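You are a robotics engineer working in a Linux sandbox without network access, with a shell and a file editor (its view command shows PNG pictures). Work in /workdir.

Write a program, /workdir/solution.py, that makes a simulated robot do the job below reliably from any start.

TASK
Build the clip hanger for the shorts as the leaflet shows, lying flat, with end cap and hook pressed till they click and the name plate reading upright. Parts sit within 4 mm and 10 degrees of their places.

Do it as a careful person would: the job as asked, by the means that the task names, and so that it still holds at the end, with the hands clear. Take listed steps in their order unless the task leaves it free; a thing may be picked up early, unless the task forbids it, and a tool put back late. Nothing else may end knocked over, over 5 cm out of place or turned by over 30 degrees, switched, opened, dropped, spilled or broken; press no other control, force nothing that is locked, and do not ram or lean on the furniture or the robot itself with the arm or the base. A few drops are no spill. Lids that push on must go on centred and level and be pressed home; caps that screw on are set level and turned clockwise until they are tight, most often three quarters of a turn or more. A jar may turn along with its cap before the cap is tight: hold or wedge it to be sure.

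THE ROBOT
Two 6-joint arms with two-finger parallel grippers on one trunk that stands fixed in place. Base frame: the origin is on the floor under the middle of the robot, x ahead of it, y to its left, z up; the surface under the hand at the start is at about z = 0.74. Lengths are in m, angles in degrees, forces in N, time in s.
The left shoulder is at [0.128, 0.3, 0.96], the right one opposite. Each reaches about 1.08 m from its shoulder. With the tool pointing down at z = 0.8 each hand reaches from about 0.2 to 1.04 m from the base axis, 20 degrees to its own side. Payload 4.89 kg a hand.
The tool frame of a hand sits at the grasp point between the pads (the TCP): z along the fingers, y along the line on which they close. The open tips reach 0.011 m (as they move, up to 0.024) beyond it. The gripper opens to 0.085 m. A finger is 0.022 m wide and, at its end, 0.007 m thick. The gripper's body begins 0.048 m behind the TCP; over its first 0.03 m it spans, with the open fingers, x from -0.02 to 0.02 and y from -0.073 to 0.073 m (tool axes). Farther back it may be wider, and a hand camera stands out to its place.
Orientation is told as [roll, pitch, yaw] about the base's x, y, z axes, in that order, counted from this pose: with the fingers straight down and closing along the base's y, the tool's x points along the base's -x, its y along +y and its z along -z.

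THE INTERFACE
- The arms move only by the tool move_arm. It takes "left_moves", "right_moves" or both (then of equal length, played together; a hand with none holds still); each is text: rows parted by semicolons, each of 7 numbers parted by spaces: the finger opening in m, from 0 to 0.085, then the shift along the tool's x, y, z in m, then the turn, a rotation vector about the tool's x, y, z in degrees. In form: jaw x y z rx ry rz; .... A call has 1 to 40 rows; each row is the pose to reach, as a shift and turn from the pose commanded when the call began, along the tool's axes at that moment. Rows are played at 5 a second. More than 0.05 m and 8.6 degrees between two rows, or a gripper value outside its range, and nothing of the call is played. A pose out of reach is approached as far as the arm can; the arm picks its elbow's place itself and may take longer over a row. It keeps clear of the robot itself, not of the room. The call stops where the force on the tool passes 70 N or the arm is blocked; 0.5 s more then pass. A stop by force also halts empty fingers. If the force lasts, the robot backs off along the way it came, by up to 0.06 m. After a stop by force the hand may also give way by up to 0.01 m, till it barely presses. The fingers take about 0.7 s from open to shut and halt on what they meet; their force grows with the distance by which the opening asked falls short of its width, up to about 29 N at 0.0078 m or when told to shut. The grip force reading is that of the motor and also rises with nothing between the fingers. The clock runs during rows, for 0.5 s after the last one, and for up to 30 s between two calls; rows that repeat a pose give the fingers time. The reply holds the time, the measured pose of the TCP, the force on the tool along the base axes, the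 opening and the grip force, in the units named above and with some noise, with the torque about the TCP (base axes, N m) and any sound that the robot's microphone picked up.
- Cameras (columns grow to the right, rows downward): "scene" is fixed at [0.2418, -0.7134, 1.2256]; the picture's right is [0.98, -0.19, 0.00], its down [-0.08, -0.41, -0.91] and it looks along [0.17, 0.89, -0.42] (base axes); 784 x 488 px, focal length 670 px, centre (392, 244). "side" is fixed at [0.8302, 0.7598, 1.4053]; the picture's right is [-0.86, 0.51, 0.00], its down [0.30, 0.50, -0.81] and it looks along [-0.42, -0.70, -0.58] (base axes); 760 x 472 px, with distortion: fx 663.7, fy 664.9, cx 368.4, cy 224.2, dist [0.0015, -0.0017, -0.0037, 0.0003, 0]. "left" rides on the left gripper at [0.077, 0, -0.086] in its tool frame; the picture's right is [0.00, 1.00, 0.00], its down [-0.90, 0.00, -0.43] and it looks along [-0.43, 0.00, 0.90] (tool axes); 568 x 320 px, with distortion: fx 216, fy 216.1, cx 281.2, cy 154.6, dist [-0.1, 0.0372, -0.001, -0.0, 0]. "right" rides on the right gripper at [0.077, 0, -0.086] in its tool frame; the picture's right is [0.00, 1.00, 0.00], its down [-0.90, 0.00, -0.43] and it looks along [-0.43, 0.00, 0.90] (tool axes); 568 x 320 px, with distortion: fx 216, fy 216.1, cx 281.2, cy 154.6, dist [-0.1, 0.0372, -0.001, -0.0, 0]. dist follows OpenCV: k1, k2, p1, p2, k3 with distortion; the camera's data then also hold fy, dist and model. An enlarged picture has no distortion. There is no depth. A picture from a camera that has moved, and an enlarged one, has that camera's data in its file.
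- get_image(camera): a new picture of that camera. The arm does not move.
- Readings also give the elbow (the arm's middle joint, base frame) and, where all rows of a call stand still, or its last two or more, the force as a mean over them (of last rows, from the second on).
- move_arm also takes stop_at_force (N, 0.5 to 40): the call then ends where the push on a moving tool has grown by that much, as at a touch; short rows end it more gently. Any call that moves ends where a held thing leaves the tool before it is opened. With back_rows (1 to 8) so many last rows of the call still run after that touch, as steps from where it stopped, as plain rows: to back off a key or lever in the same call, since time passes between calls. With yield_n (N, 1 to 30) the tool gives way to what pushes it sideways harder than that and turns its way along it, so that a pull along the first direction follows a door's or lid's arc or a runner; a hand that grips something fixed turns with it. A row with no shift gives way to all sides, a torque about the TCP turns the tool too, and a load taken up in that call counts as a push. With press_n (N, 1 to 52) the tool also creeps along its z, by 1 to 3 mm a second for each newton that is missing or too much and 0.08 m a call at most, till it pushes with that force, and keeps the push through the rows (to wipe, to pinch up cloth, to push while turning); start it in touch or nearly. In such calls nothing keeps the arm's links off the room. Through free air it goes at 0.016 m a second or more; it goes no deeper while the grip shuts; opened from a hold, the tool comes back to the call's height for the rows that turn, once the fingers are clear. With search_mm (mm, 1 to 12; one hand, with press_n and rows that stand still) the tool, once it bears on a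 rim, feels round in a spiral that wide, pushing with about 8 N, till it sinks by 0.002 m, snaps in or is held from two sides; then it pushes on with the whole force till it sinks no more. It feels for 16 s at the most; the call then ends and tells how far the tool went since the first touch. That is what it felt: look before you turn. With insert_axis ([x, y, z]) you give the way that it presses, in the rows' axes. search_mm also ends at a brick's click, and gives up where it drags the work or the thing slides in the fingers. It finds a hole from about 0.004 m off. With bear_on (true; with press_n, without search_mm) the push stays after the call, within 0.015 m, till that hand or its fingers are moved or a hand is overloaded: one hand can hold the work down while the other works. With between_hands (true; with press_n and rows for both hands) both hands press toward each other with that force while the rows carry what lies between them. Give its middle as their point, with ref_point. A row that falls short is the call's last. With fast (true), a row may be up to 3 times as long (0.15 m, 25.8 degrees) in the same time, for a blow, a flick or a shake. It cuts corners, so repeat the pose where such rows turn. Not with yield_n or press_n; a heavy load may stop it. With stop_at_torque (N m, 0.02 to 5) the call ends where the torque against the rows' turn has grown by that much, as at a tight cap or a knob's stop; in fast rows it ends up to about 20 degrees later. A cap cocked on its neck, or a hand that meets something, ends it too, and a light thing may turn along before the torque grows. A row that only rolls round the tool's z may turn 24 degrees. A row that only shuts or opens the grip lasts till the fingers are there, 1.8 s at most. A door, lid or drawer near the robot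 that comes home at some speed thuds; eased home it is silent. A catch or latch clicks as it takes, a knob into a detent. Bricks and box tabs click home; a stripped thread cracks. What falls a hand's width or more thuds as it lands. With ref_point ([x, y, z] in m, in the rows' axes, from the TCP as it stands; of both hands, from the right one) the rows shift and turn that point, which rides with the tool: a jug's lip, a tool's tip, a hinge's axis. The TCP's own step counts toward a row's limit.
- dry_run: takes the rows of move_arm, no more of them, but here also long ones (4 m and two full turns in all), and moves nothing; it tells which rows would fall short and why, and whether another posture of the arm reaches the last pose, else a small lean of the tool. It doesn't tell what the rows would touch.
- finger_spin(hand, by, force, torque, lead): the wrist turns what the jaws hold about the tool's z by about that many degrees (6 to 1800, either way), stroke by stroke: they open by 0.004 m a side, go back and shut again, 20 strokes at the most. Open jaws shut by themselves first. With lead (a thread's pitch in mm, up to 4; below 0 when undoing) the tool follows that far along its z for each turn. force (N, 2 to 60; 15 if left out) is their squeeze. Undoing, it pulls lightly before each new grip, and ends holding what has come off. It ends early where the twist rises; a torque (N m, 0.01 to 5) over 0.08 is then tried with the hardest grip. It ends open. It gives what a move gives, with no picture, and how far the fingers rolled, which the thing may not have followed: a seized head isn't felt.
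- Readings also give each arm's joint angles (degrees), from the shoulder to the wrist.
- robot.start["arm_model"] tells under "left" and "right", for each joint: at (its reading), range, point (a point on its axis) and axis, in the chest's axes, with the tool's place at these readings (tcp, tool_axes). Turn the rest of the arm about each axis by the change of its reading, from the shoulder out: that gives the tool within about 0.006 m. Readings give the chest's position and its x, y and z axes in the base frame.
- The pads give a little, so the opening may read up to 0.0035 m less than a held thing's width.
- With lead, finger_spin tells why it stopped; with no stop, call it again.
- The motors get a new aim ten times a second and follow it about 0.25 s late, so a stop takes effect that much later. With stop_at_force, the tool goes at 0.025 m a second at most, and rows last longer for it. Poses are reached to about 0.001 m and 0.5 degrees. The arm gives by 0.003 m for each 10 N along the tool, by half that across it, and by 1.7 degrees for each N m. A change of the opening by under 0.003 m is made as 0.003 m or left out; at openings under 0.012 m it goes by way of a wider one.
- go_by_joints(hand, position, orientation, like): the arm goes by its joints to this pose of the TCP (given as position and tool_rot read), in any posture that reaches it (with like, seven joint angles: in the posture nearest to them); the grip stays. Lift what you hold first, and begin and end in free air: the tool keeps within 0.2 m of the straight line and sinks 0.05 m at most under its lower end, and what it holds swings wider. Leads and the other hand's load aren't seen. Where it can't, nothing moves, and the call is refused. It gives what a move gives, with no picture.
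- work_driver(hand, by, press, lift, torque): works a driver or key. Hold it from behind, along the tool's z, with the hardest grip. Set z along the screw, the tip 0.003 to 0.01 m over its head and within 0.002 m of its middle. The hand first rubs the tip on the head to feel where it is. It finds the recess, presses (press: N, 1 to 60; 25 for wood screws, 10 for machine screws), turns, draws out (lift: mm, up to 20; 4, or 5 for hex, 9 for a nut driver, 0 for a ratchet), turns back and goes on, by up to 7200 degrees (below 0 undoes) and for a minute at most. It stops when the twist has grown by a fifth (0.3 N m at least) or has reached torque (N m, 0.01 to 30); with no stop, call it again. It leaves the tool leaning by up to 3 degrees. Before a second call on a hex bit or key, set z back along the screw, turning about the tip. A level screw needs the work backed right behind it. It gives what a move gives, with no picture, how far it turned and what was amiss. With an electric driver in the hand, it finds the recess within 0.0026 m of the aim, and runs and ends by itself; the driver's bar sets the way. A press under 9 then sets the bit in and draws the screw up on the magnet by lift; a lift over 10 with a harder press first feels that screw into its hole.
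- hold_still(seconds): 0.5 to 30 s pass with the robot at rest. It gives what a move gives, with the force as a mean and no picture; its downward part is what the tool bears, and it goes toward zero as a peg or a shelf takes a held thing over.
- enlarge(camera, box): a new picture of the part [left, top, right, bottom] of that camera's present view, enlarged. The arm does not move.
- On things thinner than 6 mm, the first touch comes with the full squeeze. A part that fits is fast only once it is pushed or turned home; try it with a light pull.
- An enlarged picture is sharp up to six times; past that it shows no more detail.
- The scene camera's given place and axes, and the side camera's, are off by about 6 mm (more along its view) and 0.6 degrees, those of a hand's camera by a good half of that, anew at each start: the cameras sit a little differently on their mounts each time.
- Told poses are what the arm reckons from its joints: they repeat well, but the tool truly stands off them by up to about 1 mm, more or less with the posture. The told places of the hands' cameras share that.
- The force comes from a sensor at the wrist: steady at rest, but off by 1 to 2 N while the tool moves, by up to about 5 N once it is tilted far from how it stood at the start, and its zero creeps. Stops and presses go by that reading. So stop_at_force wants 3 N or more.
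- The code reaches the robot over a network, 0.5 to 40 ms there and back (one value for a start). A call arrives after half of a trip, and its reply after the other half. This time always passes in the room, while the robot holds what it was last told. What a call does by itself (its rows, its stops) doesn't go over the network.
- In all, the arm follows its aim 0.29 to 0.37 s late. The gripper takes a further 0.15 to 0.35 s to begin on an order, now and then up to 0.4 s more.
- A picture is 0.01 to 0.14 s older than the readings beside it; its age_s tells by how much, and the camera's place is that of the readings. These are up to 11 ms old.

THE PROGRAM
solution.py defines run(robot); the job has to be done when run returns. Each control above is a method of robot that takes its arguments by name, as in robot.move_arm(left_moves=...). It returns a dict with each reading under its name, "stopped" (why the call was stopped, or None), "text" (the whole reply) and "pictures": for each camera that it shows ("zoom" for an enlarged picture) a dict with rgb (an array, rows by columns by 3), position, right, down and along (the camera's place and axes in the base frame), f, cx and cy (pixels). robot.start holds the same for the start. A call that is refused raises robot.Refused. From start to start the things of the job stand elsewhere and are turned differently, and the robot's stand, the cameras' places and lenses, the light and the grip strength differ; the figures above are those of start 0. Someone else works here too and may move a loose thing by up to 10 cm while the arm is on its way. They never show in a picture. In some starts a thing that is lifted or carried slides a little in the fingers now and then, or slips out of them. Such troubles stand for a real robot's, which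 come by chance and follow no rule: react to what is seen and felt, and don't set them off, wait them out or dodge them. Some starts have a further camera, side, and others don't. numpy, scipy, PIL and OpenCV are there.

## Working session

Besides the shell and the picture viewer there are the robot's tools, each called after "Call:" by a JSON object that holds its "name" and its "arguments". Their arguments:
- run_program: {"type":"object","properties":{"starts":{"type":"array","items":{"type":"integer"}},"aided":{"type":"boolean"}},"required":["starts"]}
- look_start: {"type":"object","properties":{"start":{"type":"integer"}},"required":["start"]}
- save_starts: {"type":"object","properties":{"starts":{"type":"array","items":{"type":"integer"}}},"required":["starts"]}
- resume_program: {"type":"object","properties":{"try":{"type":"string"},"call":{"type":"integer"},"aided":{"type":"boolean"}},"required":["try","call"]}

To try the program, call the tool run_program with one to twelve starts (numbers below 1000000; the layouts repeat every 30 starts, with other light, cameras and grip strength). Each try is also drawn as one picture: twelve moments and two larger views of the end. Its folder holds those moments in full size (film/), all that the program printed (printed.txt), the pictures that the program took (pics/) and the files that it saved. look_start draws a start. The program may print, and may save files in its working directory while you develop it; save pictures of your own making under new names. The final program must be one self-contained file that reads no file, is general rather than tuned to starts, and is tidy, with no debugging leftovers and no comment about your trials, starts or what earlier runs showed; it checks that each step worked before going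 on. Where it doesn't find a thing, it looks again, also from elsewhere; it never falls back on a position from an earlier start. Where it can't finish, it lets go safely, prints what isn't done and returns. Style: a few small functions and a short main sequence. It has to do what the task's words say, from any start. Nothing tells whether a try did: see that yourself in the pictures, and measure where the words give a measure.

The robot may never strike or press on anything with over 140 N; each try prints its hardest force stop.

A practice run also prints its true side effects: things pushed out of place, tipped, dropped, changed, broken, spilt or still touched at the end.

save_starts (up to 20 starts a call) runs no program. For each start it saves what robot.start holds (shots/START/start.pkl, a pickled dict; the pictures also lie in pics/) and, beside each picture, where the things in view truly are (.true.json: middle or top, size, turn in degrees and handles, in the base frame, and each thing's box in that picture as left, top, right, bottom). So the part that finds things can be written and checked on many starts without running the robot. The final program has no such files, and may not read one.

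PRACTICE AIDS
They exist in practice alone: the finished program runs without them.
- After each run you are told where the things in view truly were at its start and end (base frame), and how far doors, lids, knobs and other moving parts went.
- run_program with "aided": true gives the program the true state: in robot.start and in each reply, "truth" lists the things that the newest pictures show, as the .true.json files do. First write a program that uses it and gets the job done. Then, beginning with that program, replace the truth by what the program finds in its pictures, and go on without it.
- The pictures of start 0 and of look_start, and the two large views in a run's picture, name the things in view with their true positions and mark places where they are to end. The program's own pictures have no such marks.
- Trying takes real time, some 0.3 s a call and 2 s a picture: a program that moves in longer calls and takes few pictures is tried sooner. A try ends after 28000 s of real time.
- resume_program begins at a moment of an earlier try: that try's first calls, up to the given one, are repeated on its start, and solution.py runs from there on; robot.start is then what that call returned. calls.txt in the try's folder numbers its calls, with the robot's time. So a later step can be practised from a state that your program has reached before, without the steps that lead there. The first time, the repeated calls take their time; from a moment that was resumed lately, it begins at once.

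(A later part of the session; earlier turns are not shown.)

```bash
cd /workdir && cat src/e_job.py src/z_debug.py tl.py
```

```text
# ---------------------------------------------------------------- the work place

class Bench:
    """The two arms, and what they know of the parts."""

    def __init__(self, robot):
        self.left, self.right = Arm(robot, "left"), Arm(robot, "right")
        self.parts = make_parts()
        self.frame = self.parts[0]
        self.frame.seated = True
        self.rests = []         # outlines of the blocks under the rod and the hook
        self.load = None        # the arm that holds a part, the part, and the pose at which it took it

    def named(self, name):
        return next(part for part in self.parts if part.name == name)

    def alone(self, arm):
        """Gives an arm the whole mat to itself."""
        (self.left if arm is self.right else self.right).stand_by()
        return arm

    def nearer(self, part):
        return self.alone(self.left if part.place[1, 3] > self.right.mat[1, 3] + 80 else self.right)

    def others(self, part):
        return [other for other in self.parts if other is not part and other.place is not None]

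    def obstacles(self, part):
        return [other.footprint() for other in self.others(part)] + self.rests * (part.colour != "metal")

    def zone(self, part):
        return at(self.frame.place, lifted(part.zone))

    def settle(self, part, place):
        """Notes where a part is; what is built in goes with the frame."""
        part.place = place
        for other in self.others(part) if part is self.frame else ():
            if other.seated:
                other.place = place @ other.seat


def survey(bench, shift):
    """Looks over the whole mat for the frame and all that is not built in."""
    arm = bench.alone(bench.right)
    views = [arm.look(arm.mat @ pose(x + shift, y - shift), (135, 280), (-60, 0, 330))
             for x, y in ((-115, 190), (115, 190), (115, -190), (-115, -190))]
    loose = sorted((part for part in bench.parts if not part.seated), key=lambda part: -np.ptp(part.outline))
    for part in loose:
        part.place = None
    for part in [bench.frame, *loose]:
        field = arm.mat @ pose(-10, 0, part.rise)
        bench.settle(part, match(views, part, field, (270, 460), 2, part.turns(4), bench.others(part))[1])
    right, left = bench.named("right clip"), bench.named("left clip")
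    if not right.seated and not left.seated and right.place[1, 3] > left.place[1, 3]:
        right.place, left.place = left.place, right.place
    if not bench.rests:
        bench.rests = [at(bench.named(name).place, lifted(box(x - 8, x + 8, -half, half)))
                       for name, x, half in (("rod", 90, 14), ("rod", -100, 14), ("hook", -45, 13), ("hook", 31, 33))]


def find(bench, arm, part):
    """Measures a part from close by. Wire, which may lie on its rests or off them, is seen from two sides."""
    rise = part.seat[2, 3] + bench.frame.rise if part.seated else part.rise
    spot = pose(*part.place[:2, 3], arm.mat[2, 3] + rise)
    half = abs(part.footprint() - spot[:3, 3]).max(axis=0)[:2] + 22
    height = max(150, half[0] / 0.38, half[1] / 1.05)
    sides = (0.3, -0.3) if part.colour == "metal" else (0,)
    views = [arm.look(spot, half, height * (part.place[:3, 1] * side + [0, 0, 1])) for side in sides]
    large = np.ptp(part.outline) > 100
    turns = numbers(part.place)[3] + np.arange(-10, 10.1, 1) if large else part.turns(1.5)
    score, place = match(views, part, spot, half, 1 if large else 0.5, turns, bench.others(part))
    place, share = refine(views, part, place)
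    if part.colour == "metal":
        leaning, better = refine(views, part, place, level=False)
        if abs(at(leaning, lifted(part.outline))[:, 2] - spot[2, 3]).max() > 2.5:
            place, share = leaning, better
    if score < 0.35 or share < 0.5:
        raise Trouble(f"the {part.name} is not where it was")
    if part.name == "cube" and not part.seated:
        place = hole_way(arm.look(spot, half, place[:3, :3] @ [-70, 70, 150]), place)
    bench.settle(part, right_way(views, part, place))


def check(bench, arm, part, slack):
    """Makes sure by a picture that a part lies in its seat; else it counts as loose again."""
    part.place, part.seated = bench.frame.place @ part.seat, True
    try:
        find(bench, arm, part)
        x, y, _, yaw = numbers(inverse(bench.frame.place @ part.seat) @ part.place)[:4]
        swing = abs(np.radians(wrap(yaw, part.period))) * abs(part.outline).max()
        if np.hypot(x, y) > slack or swing > 1.5 * slack:
            raise Trouble(f"the {part.name} is off its place")
    except Trouble:
        part.seated = False
        raise


# ---------------------------------------------------------------- handling

def best_grip(bench, arm, part, goal, shifts=(0,)):
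    """The hand's pose in a part's axes that leaves the fingers and the wrist most room, and how much that is."""
    fingers = np.array([(x, side * (part.width / 2 + y), 0) for x in range(-11, 12, 2) for y in (4, 10, 16) for side in (-1, 1)])
    grips = [pose(shift) @ part.grip @ pose(yaw=flip) for shift in shifts for flip in (0, 180)]
    gaps = room(bench.obstacles(part), np.array([at(part.place @ grip, fingers) for grip in grips])).min(axis=1)
    merits = [min(3, gap, *((170 - abs(arm.wrist(place @ grip))) / 10 for place in (part.place, goal))) for grip, gap in zip(grips, gaps)]
    return grips[np.argmax(merits)], max(merits)


def take(bench, arm, part, grip):
    """Grips a part where it was last seen. Gives the hand's pose in the part's axes."""
    hand = arm.above(part.place @ grip, 1.5)
    arm.lower(hand, jaw=part.width + (10 if part.width > 10 else 16))
    arm.move(hand, jaw=0, rest=3)
    bench.load = arm, part, hand
    if abs(arm.opening() - part.width) > 2.5:
        raise Trouble(f"the {part.name} is not in the fingers")
    return inverse(part.place) @ hand


def fetch(bench, arm, part):
    """Takes a part as it has to be held for its seat, first laying it elsewhere where that can't be done."""
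    find(bench, arm, part)
    if best_grip(bench, arm, part, bench.frame.place @ part.seat)[1] <= 0:
        lay_aside(bench, arm, part)
        find(bench, arm, part)
    return take(bench, arm, part, best_grip(bench, arm, part, bench.frame.place @ part.seat)[0])


def put_down(bench, hand):
    """Lowers the load to about this pose of the hand, till it bears on something, and lets go."""
    arm, part, _ = bench.load
    arm.move(pose(z=-0.5) @ hand, step=3, stop_at_force=4)
    bench.load = None
    arm.release(part.width + 8)


def free_spot(bench, arm, part):
    """The nearest pose on the mat at which a part and the fingers round it are in the way of nothing."""
    spots = raster(arm.mat @ pose(z=part.rise), MAT[0] - 50, MAT[1] - 40, 10).reshape(-1, 3)
    half = abs(part.outline).max(axis=0) + [0, 20]
    zones = [bench.zone(other) for other in bench.parts if not other.seated]
    gaps = room(bench.obstacles(part) + zones, spots[:, None] + raster(pose(yaw=90), *half, 5).reshape(-1, 3)).min(axis=1)
    return pose(*spots[np.argmax(50 * np.minimum(gaps, 15) - np.linalg.norm(spots - part.place[:3, 3], axis=1))], 90)


def lay_aside(bench, arm, part):
    spot = free_spot(bench, arm, part)
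    shifts = sorted(np.linspace(-0.6, 0.6, 7) * abs(part.outline).max() - part.grip[0, 3], key=abs)
    grip = take(bench, arm, part, best_grip(bench, arm, part, spot, shifts)[0])
    arm.lower(pose(z=8) @ spot @ grip)
    put_down(bench, spot @ grip)
    bench.settle(part, spot)


def make_room(bench, part):
    """Lays aside the loose parts that are in the way of fitting this one."""
    for other in bench.others(part):
        if not other.seated and room([bench.zone(part)], at(other.place, rim(other.outline)[0])).min() == 0:
            arm = bench.nearer(other)
            find(bench, arm, other)
            lay_aside(bench, arm, other)


def feel_in(bench, start, goal, nudges):
    """Moves the load from one pose of the hand to another; where it meets an edge, backs off and tries beside it."""
    arm, part, _ = bench.load
    way = (goal - start)[:3, 3] / np.linalg.norm((goal - start)[:3, 3])
    for nudge in nudges:
        short = max(0, (goal - arm.pose)[:3, 3] @ way)
        arm.reach(pose(*-short * way) @ goal @ nudge)
        if not arm.move(goal @ nudge, step=5, stop_at_force=5):
            return nudge
        if arm.opening() < 2:
            raise Trouble(f"the {part.name} slipped out of the fingers")
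        arm.reach(pose(*-3 * way) @ arm.pose)
    arm.reach(start, step=10)
    raise Trouble(f"the {part.name} does not go in")


def pattern(**steps):
    """Nudges that try no change of pose, then steps either way in two of its numbers."""
    counts = sorted(((a, b) for a in range(-2, 3) for b in range(-2, 3) if a * a + b * b <= 4), key=np.linalg.norm)
    return [pose(**{name: step * n for (name, step), n in zip(steps.items(), count)}) for count in counts]


def press(bench, start, goal, nudges):
    """Feels the load onto its hole or pin and presses it along its x till it clicks, then lets go."""
    arm, part, _ = bench.load
    way = (goal - start)[:3, 3] / np.linalg.norm((goal - start)[:3, 3])
    goal = goal @ feel_in(bench, start, pose(*-5 * way) @ goal, nudges)
    for depth in range(-2, 36, 2):
        stopped = arm.move(pose(*depth * way) @ goal, step=2, loaded=True)
        part.seated = "snap" in arm.reply.get("heard", "")
        if part.seated or stopped or abs(arm.read("force") @ way) > 32:
            break
    arm.move(pose(*2 * way) @ goal if part.seated else start, step=2, loaded=True)
    if not part.seated:
        raise Trouble(f"the {part.name} did not click")
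    bench.load = None
    arm.release(part.width + 12)


def recover(bench):
    """Puts back what is held, and takes both hands off the work."""
    if bench.load:
        arm, part, origin = bench.load
        try:
            if arm.opening() > 2:
                arm.lower(pose(z=8) @ origin)
                put_down(bench, origin)
        except Trouble as trouble:
            print(f"Letting go of the {part.name} here: {trouble}")
        bench.load = None
        arm.release(min(OPEN, arm.opening() + 10))
    for arm in (bench.left, bench.right):
        arm.move(arm.above(arm.pose), step=15)
    for arm in (bench.left, bench.right):
        arm.stand_by()


# ---------------------------------------------------------------- the leaflet's steps

def set_in(bench, part):
    """Sets the sleeve, a clip, the cube or the name plate down in its seat."""
    arm = bench.nearer(part)
    find(bench, arm, bench.frame)
    grip = fetch(bench, arm, part)
    hand = bench.frame.place @ part.seat @ grip
    arm.travel(pose(z=15) @ hand, rest=2)
    early = 1.5 if part.seat[2, 3] else 7
    nudge = feel_in(bench, arm.pose, pose(z=early) @ hand, pattern(x=0.8, y=0.8))
    put_down(bench, hand @ nudge)
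    check(bench, arm, part, 1)


def thread(bench, rod):
    """Slides the rod in from the right while the left hand holds the frame down: by its middle, then by its head."""
    arm, helper = bench.alone(bench.right), bench.left
    find(bench, arm, bench.frame)
    for part in bench.parts[1:4]:
        check(bench, arm, part, 1.5)
    grip = fetch(bench, arm, rod)
    seat = bench.frame.place @ rod.seat
    start = seat @ pose(-325) @ grip
    arm.travel(start)
    helper.lower(bench.frame.place @ pose(-20, 144, 11), jaw=0, rest=3)
    helper.move(helper.pose, press_n=12, bear_on=True, rest=5)
    arm.lower(start, rest=2)
    feel_in(bench, start, seat @ pose(-121) @ grip, pattern(yaw=0.5, pitch=0.5))
    bench.load = None
    arm.release(20)
    rod.place, head = seat @ pose(-121), pose(-163.5, 0, -5.5)
    arm.lower(rod.place @ head, jaw=26)
    arm.move(arm.pose, jaw=0, rest=3)
    if arm.opening() < 11:
        raise Trouble("the rod's head is not in the fingers")
    bench.load = arm, rod, arm.pose
    nudge = feel_in(bench, arm.pose, seat @ pose(-4) @ head, pattern(yaw=0.35, pitch=0.35))
    arm.move(seat @ pose(2) @ head @ nudge, step=2, stop_at_force=4)
    bench.load, rod.place, rod.seated = None, seat, True
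    arm.release(24)
    helper.rise()


def press_cap(bench, cap):
    """Presses the end cap on while the right fingers stand behind the rod's head."""
    arm, helper = bench.alone(bench.left), bench.right
    find(bench, arm, bench.frame)
    grip = fetch(bench, arm, cap)
    seat = bench.frame.place @ cap.seat
    start = seat @ pose(17) @ grip
    arm.travel(start)
    helper.lower(bench.frame.place @ pose(-40, -189, -5.5, 90), jaw=0, rest=3)
    helper.move(bench.frame.place @ pose(-40, -183, -5.5, 90), step=2, stop_at_force=5)
    arm.lower(start, rest=2)
    press(bench, start, seat @ grip, pattern(y=1.5, z=1.5))
    helper.reach(helper.pose @ pose(-3))
    helper.rise()


def press_hook(bench, hook):
    """Presses the hook in through the cube while the right fingers back the frame from inside."""
    arm, helper = bench.alone(bench.left), bench.right
    find(bench, arm, bench.frame)
    check(bench, arm, bench.named("cube"), 1.5)
    grip = fetch(bench, arm, hook)
    seat = bench.frame.place @ hook.seat
    start = seat @ pose(37) @ grip
    arm.travel(start)
    helper.lower(bench.frame.place @ pose(-7, 0, -0.5, pitch=-30), jaw=35)
    helper.move(bench.frame.place @ pose(-2.5, 0, -0.5, pitch=-30), step=2, stop_at_force=5)
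    arm.lower(start, rest=2)
    press(bench, start, seat @ grip, pattern(y=1.5, z=1.5))
    helper.reach(bench.frame.place @ pose(-6, 0, -0.5, pitch=-30))
    helper.rise()


def build(bench):
    """Fits part after part. After trouble it puts back what it holds, looks again and goes on from what it sees."""
    steps = {"rod": thread, "end cap": press_cap, "hook": press_hook}
    for attempt in range(12):
        try:
            survey(bench, 25 * (attempt % 3))
            for part in bench.parts:
                if not part.seated:
                    make_room(bench, part)
                    steps.get(part.name, set_in)(bench, part)
            return
        except Trouble as trouble:
            print(f"Looking again: {trouble}")
            recover(bench)


def run(robot):
    bench = Bench(robot)
    try:
        mat = bench.alone(bench.right).find_mat()
        for arm in (bench.left, bench.right):
            bench.alone(arm).calibrate(mat)
        build(bench)
        recover(bench)
    except (Trouble, robot.Refused) as trouble:
        print(f"Stopped: {trouble}")
    missing = [part.name for part in bench.parts if not part.seated]
    print(f"Not fitted: {', '.join(missing)}" if missing else "The hanger is built.")

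# ================= debugging aids (not part of the final program)
import pickle, time, traceback
np.set_printoptions(suppress=True, precision=1, linewidth=200)
NAME={'frame':'wooden hanger frame','sleeve':'non-slip sleeve','rod':'hanger rod','right clip':'waistband clip','left clip':'waistband clip','hook':'swivel hook','end cap':'rod end cap','cube':'size cube','name plate':'name plate'}
LOG={'finds':[],'truth':{}}
VERBOSE=True
import builtins
def print(*a):
    with open('debug.txt','a') as f: builtins.print(*a,file=f)
    if str(a[0]).startswith(('Looking','Stopped','Not fitted','The hanger','Letting','real','Traceback')): builtins.print(*a)
def _note(r):
    if isinstance(r,dict) and r.get('truth'):
        LOG['last']=r['truth']
def _true(part,truth):
    c=[t for t in truth if t['name']==NAME[part.name]]
    if not c: return None
    return min(c,key=lambda t:np.linalg.norm(np.array(t['centre'][:2])*1000-part.place[:2,3]))
def _tstr(t): return 'unseen' if t is None else f"{np.array(t['centre'])*1000} yaw {t['yaw']} tilt {t['tilt']} z {np.array(t['foot_top_z'])*1000}"
_move=Arm.move
def move(self,goal,**k):
    r=_move(self,goal,**k); _note(self.reply); LOG['n']=LOG.get('n',0)+1
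    e=numbers(inverse(goal)@self.measured())
    if r or k.get('loaded') or 'heard' in self.reply or 'press_n' in k or (VERBOSE and ('stop_at_force' in k or k.get('jaw')==0)):
        print(f"      t{self.reply['t']:.0f} {self.name} {numbers(goal)} err {np.array2string(e,precision=2)} F {self.read('force')} w {self.opening():.1f} {self.reply.get('heard','')} {str(r)[:70] if r else ''}")
    return r
Arm.move=move
_pic=Arm.picture
def picture(self,points):
    rb=self.robot
    class R:
        def enlarge(_,**k):
            r=rb.enlarge(**k); _note(r); LOG.setdefault('pics',[]).append((r['pictures']['zoom'],self.mount)); return r
    self.robot=R()
    try: return _pic(self,points)
    finally: self.robot=rb
Arm.picture=picture
_match,_refine=match,refine
def match(*a):
    r=_match(*a); LOG['score']=r[0]
    if a[4]==2: print(f'   survey {a[1].name} {r[0]:.2f} {numbers(r[1])[[0,1,3]]}')
    return r
def refine(*a,**k):
    r=_refine(*a,**k); LOG.setdefault('ref',[]).append(r); return r
_find=find
def find(bench,arm,part):
    LOG['ref']=[]; n=len(LOG.get('pics',[])); before=part.place
    try: _find(bench,arm,part)
    finally:
        t=_true(part,LOG.get('last',[]))
        print(f"  find {part.name} ({arm.name}) pic {n} sc {LOG.get('score',0):.2f}",*[f'{numbers(p)} {s:.2f}' for p,s in LOG['ref']],'| true',_tstr(t), '| seat err', numbers(inverse(bench.frame.place@part.seat)@part.place)[[0,1,3]] if part.seated and part is not bench.frame else '')
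        LOG['finds'].append((part.name,arm.name,n,len(LOG.get('pics',[])),before,part.place,arm.mat,t,part.seated,[(o.name,o.place) for o in bench.others(part)]))
_cal=Arm.calibrate
def calibrate(self,mat):
    _cal(self,mat); print(self.name,'mount',np.round(numbers(self.mount),2).tolist(),'mat',np.round(numbers(self.mat),2).tolist())
Arm.calibrate=calibrate
def _wrap(name):
    f=globals()[name]
    def g(bench,*a):
        p=[x for x in a if isinstance(x,Part)]
        print(f"{name} {p[0].name if p else ''} t={bench.right.reply['t']:.0f}/{bench.left.reply['t']:.0f}")
        return f(bench,*a)
    globals()[name]=g
for n in ('set_in','thread','press_cap','press_hook','lay_aside','recover','survey'): _wrap(n)
_run=run
def run(robot):
    t0=time.time()
    try: _run(robot)
    except Exception: print(traceback.format_exc()[-600:]); builtins.print(traceback.format_exc()[-400:])
    print('real',round(time.time()-t0),'moves',LOG.get('n'),'pics',len(LOG.get('pics',[])))
    pickle.dump(LOG,open('log.pkl','wb'))
import pickle,glob,time,sys
exec(open('src/a_geom.py').read()+open('src/b_view.py').read()+open('src/c_parts.py').read())
np.set_printoptions(suppress=True,precision=1,linewidth=200)
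def finds(pattern,name=None):
    for f in sorted(glob.glob(f'runs/{pattern}/log.pkl')):
        L=pickle.load(open(f,'rb'))
        for r in L['finds']:
            if name is None or r[0]==name:
                yield f.split('/')[1],r,[View(*p) for p in L['pics'][r[2]:r[3]]]
def part(n): return [p for p in make_parts() if p.name==n][0]
def save(ims,cols,f='pics/a.png'):
    ims=[np.nan_to_num(i).clip(0,255).astype(np.uint8) for i in ims]
    while len(ims)%cols: ims.append(0*ims[0])
    cv2.imwrite(f,np.vstack([np.hstack(ims[i:i+cols]) for i in range(0,len(ims),cols)])[...,::-1])
```

```bash
cd /workdir && ls runs | tail -20 && cat t13.py && cat t12.py && python3 t13.py '019*' && ls runs/019* | head -40
```

```text
009_start0
010_start0
011_start0
012_start0
013_start0
014_start0
015_start0
016_start0
017_start0
018_start0
018_start1
018_start2
018_start3
019_start0
019_start1
019_start3
019_start4
019_start5
019_start6
020_start0
import re,glob,sys
from tl import *
num=lambda s: np.array([float(x) for x in s.split()])
G={'sleeve':0,'right clip':-17,'left clip':-17,'cube':4.5}
for f in sorted(glob.glob(f'runs/{sys.argv[1]}/debug.txt')):
    hist=[]; out={'left':[],'right':[]}; prev=None
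    for l in open(f):
        m=re.match(r'\s+t\d+ (\w+) \[(.*?)\] err \[(.*?)\]',l)
        if m: hist.append(pose(*num(m[2]))@pose(*num(m[3]))); continue
        m=re.match(r'\s+find (.*?) \((\w+)\) pic \d+ sc \S+ \[(.*?)\]',l)
        if m:
            P=pose(*num(m[3]))
            if m[1] in G and len(hist)>=4 and 'seat err [' in l and prev and prev[0]==m[1]:
                lat=at(inverse(hist[-1]),P[:3,3]); pick=at(inverse(hist[1]),prev[1][:3,3])
                out[m[2]].append(f"{m[1][-6:]} ψ{numbers(hist[1])[3]:.0f}>{numbers(hist[-1])[3]:.0f} y{lat[1]:+.1f} x{lat[0]-pick[0]:+.1f}")
            hist=[]; prev=(m[1],P)
    for a in out: print(f.split('/')[1],a,' | '.join(out[a]))
from tl import *
ims=[]
for run,r,views in finds('019*','cube'):
    if len(views)<2 or len(ims)>=16: continue
    if run=='019_start1' and r[2]>52: continue
    P=r[5]; P=P@pose(yaw=(numbers(P)[3]%90)-numbers(P)[3]); v=views[1]
    for k in range(4):
        if at(inverse(P),v.eye)[0]<0 and at(inverse(P),v.eye)[1]>0: break
        P=P@pose(yaw=90)
    walls=[v.sample(raster(P@pose(yaw=y)@pose(-8,pitch=90),8,8,0.125)) for y in (0,-90)]
    c=v.pixels(P[:3,3]).astype(int); crop=cv2.getRectSubPix(v.rgb,(129,129),tuple(map(float,c)))
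    ims.append(np.hstack([crop]+walls))
    print(run,r[2],[(np.median(w[16:-16,16:-16],axis=(0,1)),w[52:77,52:77].mean(axis=(0,1))) for w in walls])
save(ims,3)
019_start0 left t clip ψ-72>-0 y-1.5 x-1.1 | t clip ψ-0>0 y-1.0 x-0.1
019_start0 right sleeve ψ90>90 y+0.4 x-0.2 | t clip ψ-94>0 y+0.2 x+0.4 | sleeve ψ88>90 y+0.2 x+1.0 | cube ψ-90>0 y+0.2 x+0.2
019_start1 left t clip ψ-77>-0 y-0.2 x+1.2 | t clip ψ-1>-0 y-0.0 x+0.5
019_start1 right sleeve ψ90>90 y-0.1 x-0.6 | t clip ψ47>0 y+0.2 x-0.3 | cube ψ1>-0 y-0.3 x-0.6
019_start3 left t clip ψ75>-0 y+0.8 x+0.7
019_start3 right sleeve ψ90>90 y-0.3 x+0.0 | t clip ψ57>-0 y+0.1 x+0.4 | cube ψ-90>-0 y-0.1 x+0.5
019_start4 left t clip ψ-119>-0 y+0.0 x+2.9 | t clip ψ1>0 y+0.0 x+0.1
019_start4 right sleeve ψ86>90 y+0.2 x+0.3 | t clip ψ40>0 y-0.6 x+0.2 | t clip ψ0>-0 y-0.4 x+0.3 | cube ψ-90>-0 y-0.4 x-0.3
019_start5 left t clip ψ147>-0 y+0.9 x+2.8 | t clip ψ-0>0 y+1.0 x-0.4 | t clip ψ-1>0 y+0.7 x+0.2 | t clip ψ-0>0 y+0.8 x+0.1
019_start5 right sleeve ψ90>90 y-0.4 x+0.5 | t clip ψ37>0 y-0.1 x+0.9 | cube ψ-90>-0 y-0.0 x+0.0
019_start6 left t clip ψ-106>-0 y-0.7 x-0.5
019_start6 right sleeve ψ90>90 y-0.1 x+0.6 | sleeve ψ90>90 y+0.1 x-0.0 | t clip ψ64>-0 y+0.2 x+0.1 | t clip ψ0>0 y+0.2 x-0.2 | cube ψ-90>0 y+0.5 x+0.6
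runs/019_start0:
calls.txt
debug.txt
film
film.png
log.pkl
pics
printed.txt
solution.py

runs/019_start1:
calls.txt
debug.txt
film
film.png
log.pkl
pics
printed.txt
solution.py

runs/019_start3:
calls.txt
debug.txt
film
film.png
log.pkl
pics
printed.txt
solution.py

runs/019_start4:
calls.txt
debug.txt
film
film.png
log.pkl
pics
printed.txt
solution.py
```

View /workdir/start0/pics/000_scene.png

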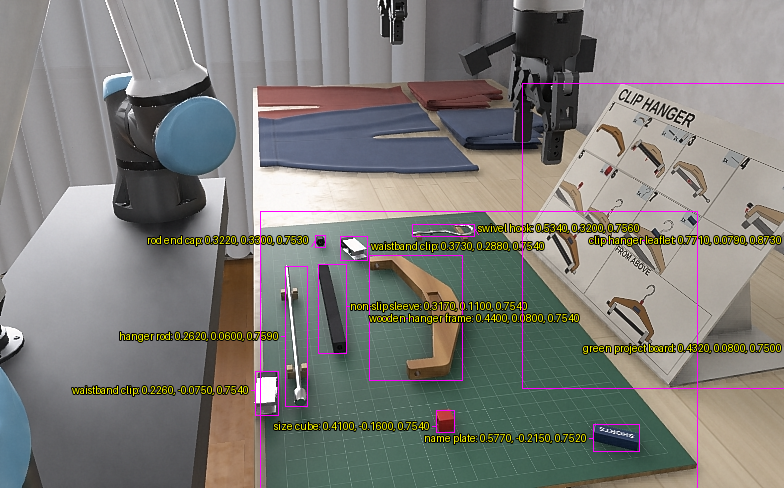

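```bash
cd /workdir && grep -h mount runs/019*/debug.txt; cut -c1-230 runs/019_start5/debug.txt | head -150
```

```text
left mount [-1.16, -1.52, 3.23, -0.11, -0.19, 0.13] mat [420.0, 78.0, 745.91, -0.01, 0.0, 0.0]
right mount [4.97, 1.1, 2.63, -0.08, -0.19, -0.54] mat [420.0, 78.0, 746.19, -0.01, 0.0, 0.0]
left mount [0.09, 0.75, 2.26, 0.08, 0.27, 0.11] mat [480.0, -24.0, 745.51, -0.06, 0.0, 0.0]
right mount [2.91, 0.13, -1.29, 0.13, 0.16, 0.16] mat [480.0, -24.0, 746.16, 0.0, 0.0, 0.0]
left mount [0.97, -3.45, 4.01, -0.19, 0.09, -0.02] mat [480.0, 30.0, 745.82, -0.05, 0.0, 0.0]
right mount [-0.16, 1.81, 2.42, -0.03, -0.0, 0.29] mat [480.0, 30.0, 746.36, -0.0, 0.0, 0.0]
left mount [0.29, 1.87, 9.4, -0.12, 0.08, -0.0] mat [584.0, -68.0, 744.45, 0.11, 0.0, 0.0]
right mount [-1.82, -1.67, -3.28, 0.14, 0.02, 0.29] mat [584.0, -68.0, 746.33, -0.08, 0.0, 0.0]
left mount [-2.87, -1.49, 2.99, -0.34, 0.07, -0.12] mat [436.0, -20.0, 746.3, 0.1, 0.0, 0.0]
right mount [-1.87, 2.28, 6.22, 0.44, 0.01, 0.21] mat [436.0, -20.0, 746.85, 0.15, 0.0, 0.0]
left mount [2.01, -1.03, -0.13, -0.06, 0.03, 0.38] mat [480.0, -72.0, 745.54, 0.04, 0.0, 0.0]
right mount [0.07, 0.83, -3.33, 0.3, 0.26, -0.1] mat [480.0, -72.0, 746.5, -0.04, 0.0, 0.0]
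left mount [-2.87, -1.49, 2.99, -0.34, 0.07, -0.12] mat [436.0, -20.0, 746.3, 0.1, 0.0, 0.0]
right mount [-1.87, 2.28, 6.22, 0.44, 0.01, 0.21] mat [436.0, -20.0, 746.85, 0.15, 0.0, 0.0]
survey  t=46/30
   survey frame 0.94 [442.  -20.    0.1]
   survey rod 0.80 [262.  -36.4  90.1]
   survey sleeve 0.92 [315.9   7.7  90.1]
   survey hook 0.82 [533.4 220.2   0.1]
   survey right clip 0.95 [ 524.5 -229.8   37.6]
   survey left clip 0.77 [597.2 292.4 142.6]
   survey name plate 0.63 [ 600.4 -179.6 -134.9]
   survey end cap 0.73 [321.4 229.7 112.6]
   survey cube 0.77 [ 410.6 -260.1    0.1]
set_in sleeve t=60/30
  find frame (right) pic 17 sc 0.88 [440.1 -19.7 754.8   0.3  -0.    0. ] 0.89 | true [440. -20. 754.] yaw -90.0 tilt 90 z [746. 762.] | seat err 
  find sleeve (right) pic 18 sc 0.94 [317.1   9.6 754.8  90.2   0.   -0. ] 1.00 | true [317.  10. 754.] yaw 172.0 tilt 90 z [746. 762.] | seat err 
      t84 right [317.1   9.6 749.8  90.2   0.   -0. ] err [ 0.26 -0.19  0.25 -0.15 -0.1  -0.1 ] F [ 0.  -0.5  0.3] w 25.6  
      t85 right [317.1   9.6 749.8  90.2   0.   -0. ] err [ 0.16 -0.09  0.15 -0.15 -0.1  -0.1 ] F [ 0.5 -0.2  0.1] w 15.4  
      t91 right [400.1 -19.9 756.8  90.3  -0.   -0. ] err [-0.06 -0.24  0.05  0.22 -0.2   0.  ] F [-0.4  0.3  0. ] w 15.4  
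      t92 right [400.1 -19.9 749.3  90.3  -0.   -0. ] err [-0.1  -0.14  0.45 -0.28 -0.1   0.  ] F [-0.6 -0.3  1.5] w 15.4  stopped in row 4 (right hand): the force on the tool changed by as muc
  find sleeve (right) pic 19 sc 0.95 [400.6 -19.7 754.8  90.1   0.   -0. ] 1.00 | true [400. -20. 754.] yaw 172.0 tilt 90 z [746. 762.] | seat err [ 0.1 -0.5 -0.1]
set_in right clip t=99/30
  find frame (right) pic 20 sc 0.88 [440.1 -19.7 754.8   0.2  -0.   -0. ] 0.87 | true [440. -20. 754.] yaw -90.0 tilt 90 z [746. 762.] | seat err 
  find right clip (right) pic 21 sc 0.97 [ 524.2 -229.2  754.8   37.5   -0.     0. ] 0.94 | true [ 524. -229.  754.] yaw -53.0 tilt 0 z [746. 762.] | seat err 
      t109 right [ 510.7 -239.5  749.8   37.5   -0.     0. ] err [ 0.23 -0.1  -0.35 -0.1   0.1  -0.1 ] F [-0.4 -0.4  0. ] w 32.0  
      t111 right [ 510.7 -239.5  749.8   37.5   -0.     0. ] err [ 0.15 -0.04 -0.25 -0.1   0.1  -0.1 ] F [-0.3 -0.4 -0.2] w 22.1  
      t118 right [ 373.6 -143.   756.8    0.2   -0.    -0. ] err [0.29 0.22 0.55 0.06 0.   0.3 ] F [-0.4 -0.1 -0.5] w 22.1  
      t119 right [ 373.6 -143.   749.3    0.2   -0.    -0. ] err [-0.07  0.01  0.45  0.06 -0.1  -0.2 ] F [ 0.1 -0.6  0.3] w 22.1  
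  find right clip (right) pic 22 sc 0.96 [ 391.2 -143.   754.8    0.4   -0.     0. ] 0.97 | true [ 390. -143.  754.] yaw -90.0 tilt 0 z [746. 762.] | seat err [ 0.5 -0.1  0.2]
set_in left clip t=124/30
  find frame (left) pic 23 sc 0.92 [440.7 -18.9 754.3   0.1  -0.   -0. ] 0.97 | true [440. -20. 754.] yaw -90.0 tilt 90 z [746. 762.] | seat err 
  find left clip (left) pic 24 sc 0.97 [600.1 293.6 754.3 146.9  -0.   -0. ] 0.97 | true [599. 293. 754.] yaw 57.0 tilt 0 z [746. 762.] | seat err 
      t143 left [614.3 284.4 749.3 146.9  -0.   -0. ] err [ 0.13 -0.41 -0.1   0.08 -0.2  -0.1 ] F [-0.2  0.   0.2] w 32.0  
      t145 left [614.3 284.4 749.3 146.9  -0.   -0. ] err [ 0.08 -0.29  0.1   0.18 -0.2   0.  ] F [-0.2 -0.1  0.8] w 22.1  
      t154 left [373.5 104.  756.3   0.1  -0.   -0. ] err [-0.36  0.16  0.4  -0.11 -0.1   0.1 ] F [-0.1 -0.1  0.5] w 22.1  
      t156 left [373.5 104.  748.8   0.1  -0.   -0. ] err [-0.06  0.06  0.5  -0.11 -0.1   0.1 ] F [-0.4  0.5  0.3] w 22.1  stopped in row 4 (left hand): the force on the tool changed by as much
  find left clip (left) pic 25 sc 0.96 [393.1 104.9 754.3   0.2   0.    0. ] 0.97 | true [392. 104. 754.] yaw -90.0 tilt 0 z [746. 762.] | seat err [2.6 0.9 0.1]
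Looking again: the left clip is off its place
recover  t=128/161
survey  t=164/167
   survey frame 0.76 [442.  -20.    0.1]
   survey rod 0.81 [262.  -36.4  90.1]
   survey hook 0.78 [531.4 220.2   0.1]
   survey left clip 0.92 [391.7 103.9   0.1]
   survey name plate 0.66 [ 600.4 -179.6 -134.9]
   survey end cap 0.74 [321.4 229.7 112.6]
   survey cube 0.81 [ 406.6 -260.1    0.1]
set_in left clip t=180/167
  find frame (left) pic 30 sc 0.96 [440.6 -18.7 754.3   0.1  -0.   -0. ] 0.97 | true [440. -20. 754.] yaw -90.0 tilt 90 z [746. 762.] | seat err 
  find left clip (left) pic 31 sc 0.97 [393.2 104.9 754.3   0.1   0.    0. ] 0.97 | true [392. 104. 754.] yaw -90.0 tilt 0 z [746. 762.] | seat err 
      t204 left [376.2 104.9 749.3   0.1   0.    0. ] err [ 0.05 -0.2   0.5   0.32  0.1  -0.  ] F [-0.4  0.1  0.3] w 32.3  
      t205 left [376.2 104.9 749.3   0.1   0.    0. ] err [ 0.05 -0.2   0.5  -0.18  0.1  -0.  ] F [-0.2 -0.1  0.4] w 22.1  
      t210 left [373.4 104.2 756.3   0.1  -0.   -0. ] err [-0.35  0.19 -0.    0.31  0.1   0.  ] F [0.4 0.2 0.2] w 22.1  
      t212 left [373.4 104.2 748.8   0.1  -0.   -0. ] err [-0.55 -0.01  1.    0.31  0.1   0.  ] F [ 0.1 -0.1  0.4] w 22.1  stopped in row 4 (left hand): the force on the tool changed by as much
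  find left clip (left) pic 32 sc 0.96 [389.4 105.3 754.3  -0.1  -0.    0. ] 0.97 | true [389. 104. 754.] yaw -90.0 tilt 0 z [746. 762.] | seat err [-1.   1.1 -0.2]
Looking again: the left clip is off its place
recover  t=192/217
survey  t=220/223
   survey frame 0.72 [440.  -20.    0.1]
   survey rod 0.79 [262.  -36.4  90.1]
   survey hook 0.75 [533.4 220.2   0.1]
   survey left clip 0.93 [389.7 103.9   0.1]
   survey name plate 0.65 [ 600.4 -179.6 -134.9]
   survey end cap 0.80 [321.4 229.7  67.6]
   survey cube 0.81 [ 408.6 -260.1    0.1]
set_in left clip t=235/223
  find frame (left) pic 37 sc 0.96 [440.5 -18.6 754.3   0.1  -0.   -0. ] 0.96 | true [440. -20. 754.] yaw -90.0 tilt 90 z [746. 762.] | seat err 
  find left clip (left) pic 38 sc 0.97 [389.6 105.2 754.3  -0.3  -0.    0. ] 0.97 | true [389. 104. 754.] yaw -90.0 tilt 0 z [746. 762.] | seat err 
      t258 left [372.6 105.3 749.3  -0.3  -0.    0. ] err [-0.38 -0.17  0.3  -0.23  0.    0.1 ] F [-0.1  0.4  0.3] w 32.0  
      t259 left [372.6 105.3 749.3  -0.3  -0.    0. ] err [-0.48 -0.17  0.4  -0.23  0.    0.1 ] F [-0.1  0.4  0.6] w 22.1  
      t264 left [373.3 104.3 756.3   0.1  -0.   -0. ] err [-0.3  -0.48  0.2   0.31  0.    0.1 ] F [0.  0.4 0.3] w 22.1  
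      t266 left [373.3 104.3 748.8   0.1  -0.   -0. ] err [ 0.46  0.09  0.7   0.01  0.1  -0.2 ] F [0.3 0.2 0.7] w 22.1  stopped in row 4 (left hand): the force on the tool changed by as much
  find left clip (left) pic 39 sc 0.97 [391.4 105.1 754.3  -0.4  -0.    0. ] 0.98 | true [390. 104. 754.] yaw -91.0 tilt 0 z [746. 762.] | seat err [ 1.1  0.7 -0.5]
Looking again: the left clip is off its place
recover  t=247/271
survey  t=273/277
   survey frame 0.89 [442.  -22.   -1.3]
   survey rod 0.79 [262.  -36.4  90.1]
   survey hook 0.82 [533.4 220.2   0.1]
   survey left clip 0.86 [389.7 103.9   0.1]
   survey name plate 0.65 [ 600.4 -177.6 -134.9]
   survey end cap 0.72 [321.4 229.7  67.6]
   survey cube 0.73 [ 410.6 -260.1    0.1]
set_in left clip t=289/277
  find frame (left) pic 44 sc 0.95 [440.7 -18.4 754.3  -0.   -0.   -0. ] 0.96 | true [440. -20. 754.] yaw -90.0 tilt 90 z [746. 762.] | seat err 
  find left clip (left) pic 45 sc 0.98 [391.2 105.1 754.3  -0.4  -0.    0. ] 0.97 | true [390. 104. 754.] yaw -91.0 tilt 0 z [746. 762.] | seat err 
      t313 left [374.2 105.3 749.3  -0.4  -0.    0. ] err [ 0.2   0.42 -0.4   0.11  0.1   0.2 ] F [ 0.2 -0.1  0.1] w 32.0  
      t315 left [374.2 105.3 749.3  -0.4  -0.    0. ] err [ 0.1   0.23 -0.2   0.11  0.1  -0.  ] F [ 0.3 -0.1  0.3] w 22.1  
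      t320 left [373.7 104.7 756.3  -0.   -0.   -0. ] err [-0.06 -0.16 -0.4   0.02 -0.1   0.  ] F [ 0.1 -0.1  0.2] w 22.1  
      t322 left [373.7 104.7 748.8  -0.   -0.   -0. ] err [-0.02 -0.26  0.6   0.02 -0.2   0.  ] F [ 0.6 -0.1  1. ] w 22.1  
  find left clip (left) pic 46 sc 0.97 [390.7 105.2 754.3  -0.6  -0.    0. ] 0.97 | true [390. 104. 754.] yaw -91.0 tilt 0 z [746. 762.] | seat err [ 0.   0.6 -0.6]
  find cube (right) pic 47 sc 0.94 [ 410.3 -260.1  754.8    0.1   -0.    -0. ] 1.00 | true [ 410. -260.  754.] yaw -90.0 tilt 90 z [746. 762.] | seat err 
lay_aside cube t=336/331
      t340 right [ 415.1 -260.1  749.8    0.1   -0.    -0. ] err [ 0.13 -0.15 -0.45  0.14  0.   -0.1 ] F [-0.4 -0.6  0.1] w 26.2  
      t342 right [ 415.1 -260.1  749.8    0.1   -0.    -0. ] err [ 0.13 -0.15 -0.45  0.14  0.   -0.1 ] F [ 0.  -0.6  0. ] w 16.0  
      t349 right [ 476.6 -255.1  757.8   90.     0.     0. ] err [-0.25 -0.37  0.05 -0.2   0.1  -0.2 ] F [ 0.2 -0.6  0. ] w 16.0  
      t350 right [ 476.6 -255.1  749.3   90.     0.     0. ] err [-0.35 -0.07 -0.05 -0.2   0.1  -0.2 ] F [-0.3 -0.5  0.2] w 16.0  
thread rod t=353/331
  find frame (right) pic 49 sc 0.95 [440.2 -19.3 754.8   0.1  -0.    0. ] 0.89 | true [440. -19. 754.] yaw -90.0 tilt 90 z [746. 762.] | seat err 
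  find sleeve (right) pic 50 sc 0.92 [400.6 -19.4 754.8  90.1  -0.   -0. ] 0.95 | true [400. -20. 754.] yaw 179.0 tilt 90 z [746. 762.] | seat err [ 0.  -0.4 -0. ]
  find right clip (right) pic 51 sc 0.93 [ 390.9 -143.1  754.8    0.4   -0.     0. ] 0.97 | true [ 390. -143.  754.] yaw -90.0 tilt 0 z [746. 762.] | seat err [ 0.4 -0.7  0.3]
  find left clip (right) pic 52 sc 0.97 [390.2 103.8 754.8  -0.7  -0.    0. ] 0.97 | true [390. 104. 754.] yaw -91.0 tilt 0 z [746. 762.] | seat err [ 0.2  0.2 -0.8]
  find rod (right) pic 53 sc 0.89 [262.4 -39.8 759.8  90.2   0.   -0. ] 0.85 [262.4 -40.4 759.   90.2   0.1   0.2] 0.89 | true [262. -39. 759.] yaw -180.0 tilt 90 z [752. 766.] | seat err 
      t376 right [262.6 -86.8 754.3  90.2   0.   -0. ] err [ 0.02  0.02  0.05  0.14  0.2  -0.1 ] F [-0.3 -0.5  0.2] w 22.1  
      t378 right [262.6 -86.8 754.3  90.2   0.   -0. ] err [ 0.11  0.19  0.05  0.14 -0.    0.3 ] F [-0.4 -0.5  0.4] w 5.8  
      t385 left [419.9 124.7 776.3   0.1  -0.    0. ] err [ 0.39  0.73 -0.9  -0.02  0.    0.2 ] F [0. 0. 0.] w 0.0  
      t387 left [419.9 124.7 765.8   0.1  -0.    0. ] err [ 0.09  0.13 -0.55 -0.02  0.    0.2 ] F [ 0.2 -0.2  0.1] w 0.0  
      t389 left [419.9 124.7 765.7   0.1  -0.    0.1] err [ 0.06  0.19 -3.78 -0.02 -0.    0.14] F [-2.1  1.6 11.8] w 0.0  
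      t392 right [ 401.  -394.9  749.3   90.1   -0.    -0. ] err [-0.09  0.32  0.85 -0.32 -0.3   0.  ] F [ 0.2 -1.1  0.6] w 5.8  
      t395 right [ 400.6 -190.9  749.3   90.1   -0.    -0. ] err [-195.25    0.18    0.15    0.18    0.1    -0.3 ] F [-0.2 -0.9 -0.8] w 5.8  stopped in row 4 (right hand): the force on the tool changed by as muc
      t398 right [ 400.6 -190.9  749.3   89.6   -0.    -0. ] err [-194.4    -2.33   -0.25   -0.12    0.      0.4 ] F [-0.5 -0.7 -0.6] w 5.8  stopped in row 3 (right hand): the force on the tool changed by as muc
      t410 right [ 400.6 -190.9  749.3   90.1   -0.5   -0. ] err [-0.25  0.86  0.46 -0.12 -0.1  -0.3 ] F [ 0.2 -0.5 -0.8] w 5.8  
      t416 right [ 400.8 -307.4  749.3   90.1   -0.    -0. ] err [ 0.33  0.05 -0.15 -0.02 -0.1  -0.2 ] F [-0.2 -0.6  0.1] w 25.9  
      t418 right [ 400.8 -307.3  749.3   90.1   -0.    -0.1] err [ 0.27 -0.25 -0.1  -0.02 -0.17  0.36] F [-0.3 -0.7  0. ] w 14.1  
      t425 right [ 400.6 -190.4  749.3   90.1   -0.    -0. ] err [-0.49  0.1   0.15 -0.12  0.2  -0.2 ] F [ 0.6 -1.4 -0.1] w 14.1  
      t427 right [ 400.6 -184.4  749.3   90.1   -0.    -0. ] err [-0.29  0.29 -0.15 -0.02  0.2  -0.2 ] F [ 0.1 -1.   0.2] w 14.1  
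press_cap end cap t=430/431
  find frame (left) pic 55 sc 0.93 [441.3 -17.2 754.3  -0.   -0.   -0. ] 0.93 | true [441. -18. 754.] yaw -90.0 tilt 90 z [746. 762.] | seat err 
  find end cap (left) pic 56 sc 0.95 [323.  230.3 753.1  90.   -0.   -0. ] 0.84 | true [322. 229. 753.] yaw 90.0 tilt 90 z [746. 759.] | seat err 
      t447 left [323.  234.3 748.3  90.   -0.   -0. ] err [-0.21  0.14 -0.1   0.06  0.1   0.  ] F [ 0.1 -0.5  0. ] w 25.6  
      t448 left [323.  234.3 748.3  90.   -0.   -0. ] err [-0.21  0.14 -0.1   0.06  0.1   0.  ] F [ 0.1 -0.6 -0.1] w 15.4  
      t455 right [ 401.1 -206.2  776.8   90.     0.    -0. ] err [-0.42 -0.26 -0.75  0.25 -0.    0.  ] F [ 0.  -0.8  0.3] w 0.0  
      t457 right [ 401.1 -206.2  748.8   90.     0.    -0. ] err [-0.12  0.15 -0.    0.25 -0.    0.  ] F [-0.5 -0.5  0.2] w 0.0  
      t459 right [ 401.2 -200.2  748.8   90.     0.    -0. ] err [-0.52 -0.05  0.2   0.25 -0.    0.  ] F [ 0.1 -0.8  0.1] w 0.0  
      t462 left [401.4 166.3 749.5  90.    0.   -0. ] err [ 0.04 -0.35  0.1   0.15  0.1   0.  ] F [ 0.  -0.5 -0.2] w 15.4  
      t465 left [401.4 154.3 749.5  90.    0.   -0. ] err [ 0.32 -0.16 -0.5  -0.25 -0.1   0.  ] F [ 0.  -0.4 -0.7] w 15.4  
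      t466 left [401.4 151.3 749.5  90.    0.   -0. ] err [ 0.56  0.34 -0.1  -0.15 -0.2   0.  ] F [ 0.5  2.  -1.3] w 15.4  
      t467 left [401.4 149.3 749.5  90.    0.   -0. ] err [ 1.4  -0.06 -0.1  -0.15 -0.3   0.  ] F [-0.3  5.3 -0.9] w 15.4  
      t468 left [401.4 147.3 749.5  90.    0.   -0. ] err [ 2.89  0.24 -0.   -0.15 -0.5   0.  ] F [ 0.1  7.7 -0.8] w 15.4  
      t470 left [401.4 145.3 749.5  90.    0.   -0. ] err [ 3.37 -0.37 -0.3  -0.15 -0.7   0.  ] F [ 0.3  9.6 -1.6] w 15.4 snap 
      t471 left [401.4 147.3 749.5  90.    0.   -0. ] err [ 1.69 -0.47 -0.4  -0.15 -0.5   0.  ] F [ 0.2  5.8 -1.8] w 15.4  
set_in cube t=476/474
  find frame (right) pic 57 sc 0.92 [441.3 -20.3 754.8  -0.2  -0.   -0. ] 0.94 | true [441. -20. 754.] yaw -90.0 tilt 90 z [746. 762.] | seat err 
  find cube (right) pic 58 sc 0.95 [ 477.3 -260.1  754.8    0.    -0.     0. ] 1.00 | true [ 477. -260.  754.] yaw 0.0 tilt 90 z [746. 762.] | seat err 
      t495 right [ 477.3 -264.6  749.8  -90.     0.     0. ] err [ 0.21  0.08  0.05  0.17 -0.    0.2 ] F [-0.1  0.1  0.6] w 25.9  
      t496 right [ 477.3 -264.6  749.8  -90.     0.     0. ] err [ 0.21  0.08  0.05  0.17 -0.    0.2 ] F [0.  0.1 0.8] w 16.0  
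      t504 right [504.5 -20.5 756.8  -0.2  -0.   -0. ] err [ 0.26 -0.13 -0.15 -0.22  0.2  -0.3 ] F [ 0.2 -0.4  0.1] w 16.0  
      t506 right [504.5 -20.5 749.3  -0.2  -0.   -0. ] err [ 0.46  0.07 -0.05 -0.22  0.2  -0.3 ] F [ 0.3 -0.7  2. ] w 16.0  
  find cube (right) pic 60 sc 0.93 [500.3 -20.4 754.8  -0.1  -0.    0. ] 1.00 | true [500. -20. 754.] yaw 90.0 tilt 90 z [746. 762.] | seat err [0.4 0.1 0.1]
press_hook hook t=510/480
  find frame (left) pic 61 sc 0.93 [442.  -18.9 754.3  -0.2  -0.   -0. ] 0.97 | true [441. -20. 754.] yaw -90.0 tilt 90 z [746. 762.] | seat err 
  find cube (left) pic 62 sc 0.94 [500.8 -18.9 754.3  -0.1   0.    0. ] 1.00 | true [500. -20. 754.] yaw 90.0 tilt 90 z [746. 762.] | seat err [0.1 0.3 0.2]
  find hook (left) pic 63 sc 0.89 [534.1 220.9 756.3   0.2   0.   -0. ] 0.85 [534.  220.9 757.    0.2   0.3  -0.1] 0.86 | true [535. 219. 756.] yaw -90.0 tilt 90 z [751. 761.] | seat err 
      t529 left [526.3 220.8 751.8   0.2  10.   -0. ] err [ 0.14 -0.46  0.09  0.06  0.    0.19] F [ 0.3 -0.7  0.1] w 21.1  
      t531 left [526.3 220.8 751.8   0.2  10.   -0. ] err [0.22 0.54 0.2  0.06 0.   0.19] F [ 0.4 -0.7  0.1] w 4.8  
      t540 right [435.  -18.9 753.8  -0.2 -30.   -0. ] err [ 0.19  0.31  0.02 -0.15 -0.   -0.09] F [-0.5 -1.8  0.9] w 35.5  
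      t541 right [439.5 -18.9 753.8  -0.2 -30.   -0. ] err [-0.12  0.13  0.08 -0.15 -0.   -0.09] F [-1.1 -1.7  0.9] w 35.5  
      t545 left [561.2 -19.4 749.8  -0.2  10.   -0. ] err [ 0.11 -0.14  0.98  0.03 -0.2  -0.1 ] F [ 0.5 -0.2 -0.5] w 4.8  
      t548 left [529.2 -19.3 749.8  -0.2  10.   -0. ] err [-0.33  0.18  0.22  0.03  0.2  -0.  ] F [ 0.9 -0.8 -1.8] w 4.8  
      t550 left [526.2 -19.3 749.8  -0.2  10.   -0. ] err [ 0.23 -0.33 -0.08  0.03  0.2  -0.  ] F [ 0.7 -0.5 -1. ] w 4.8  
      t551 left [524.2 -19.2 749.8  -0.2  10.   -0. ] err [-0.33  0.06  0.22  0.03  0.2  -0.  ] F [ 1.  -0.8 -1.4] w 4.8  
```

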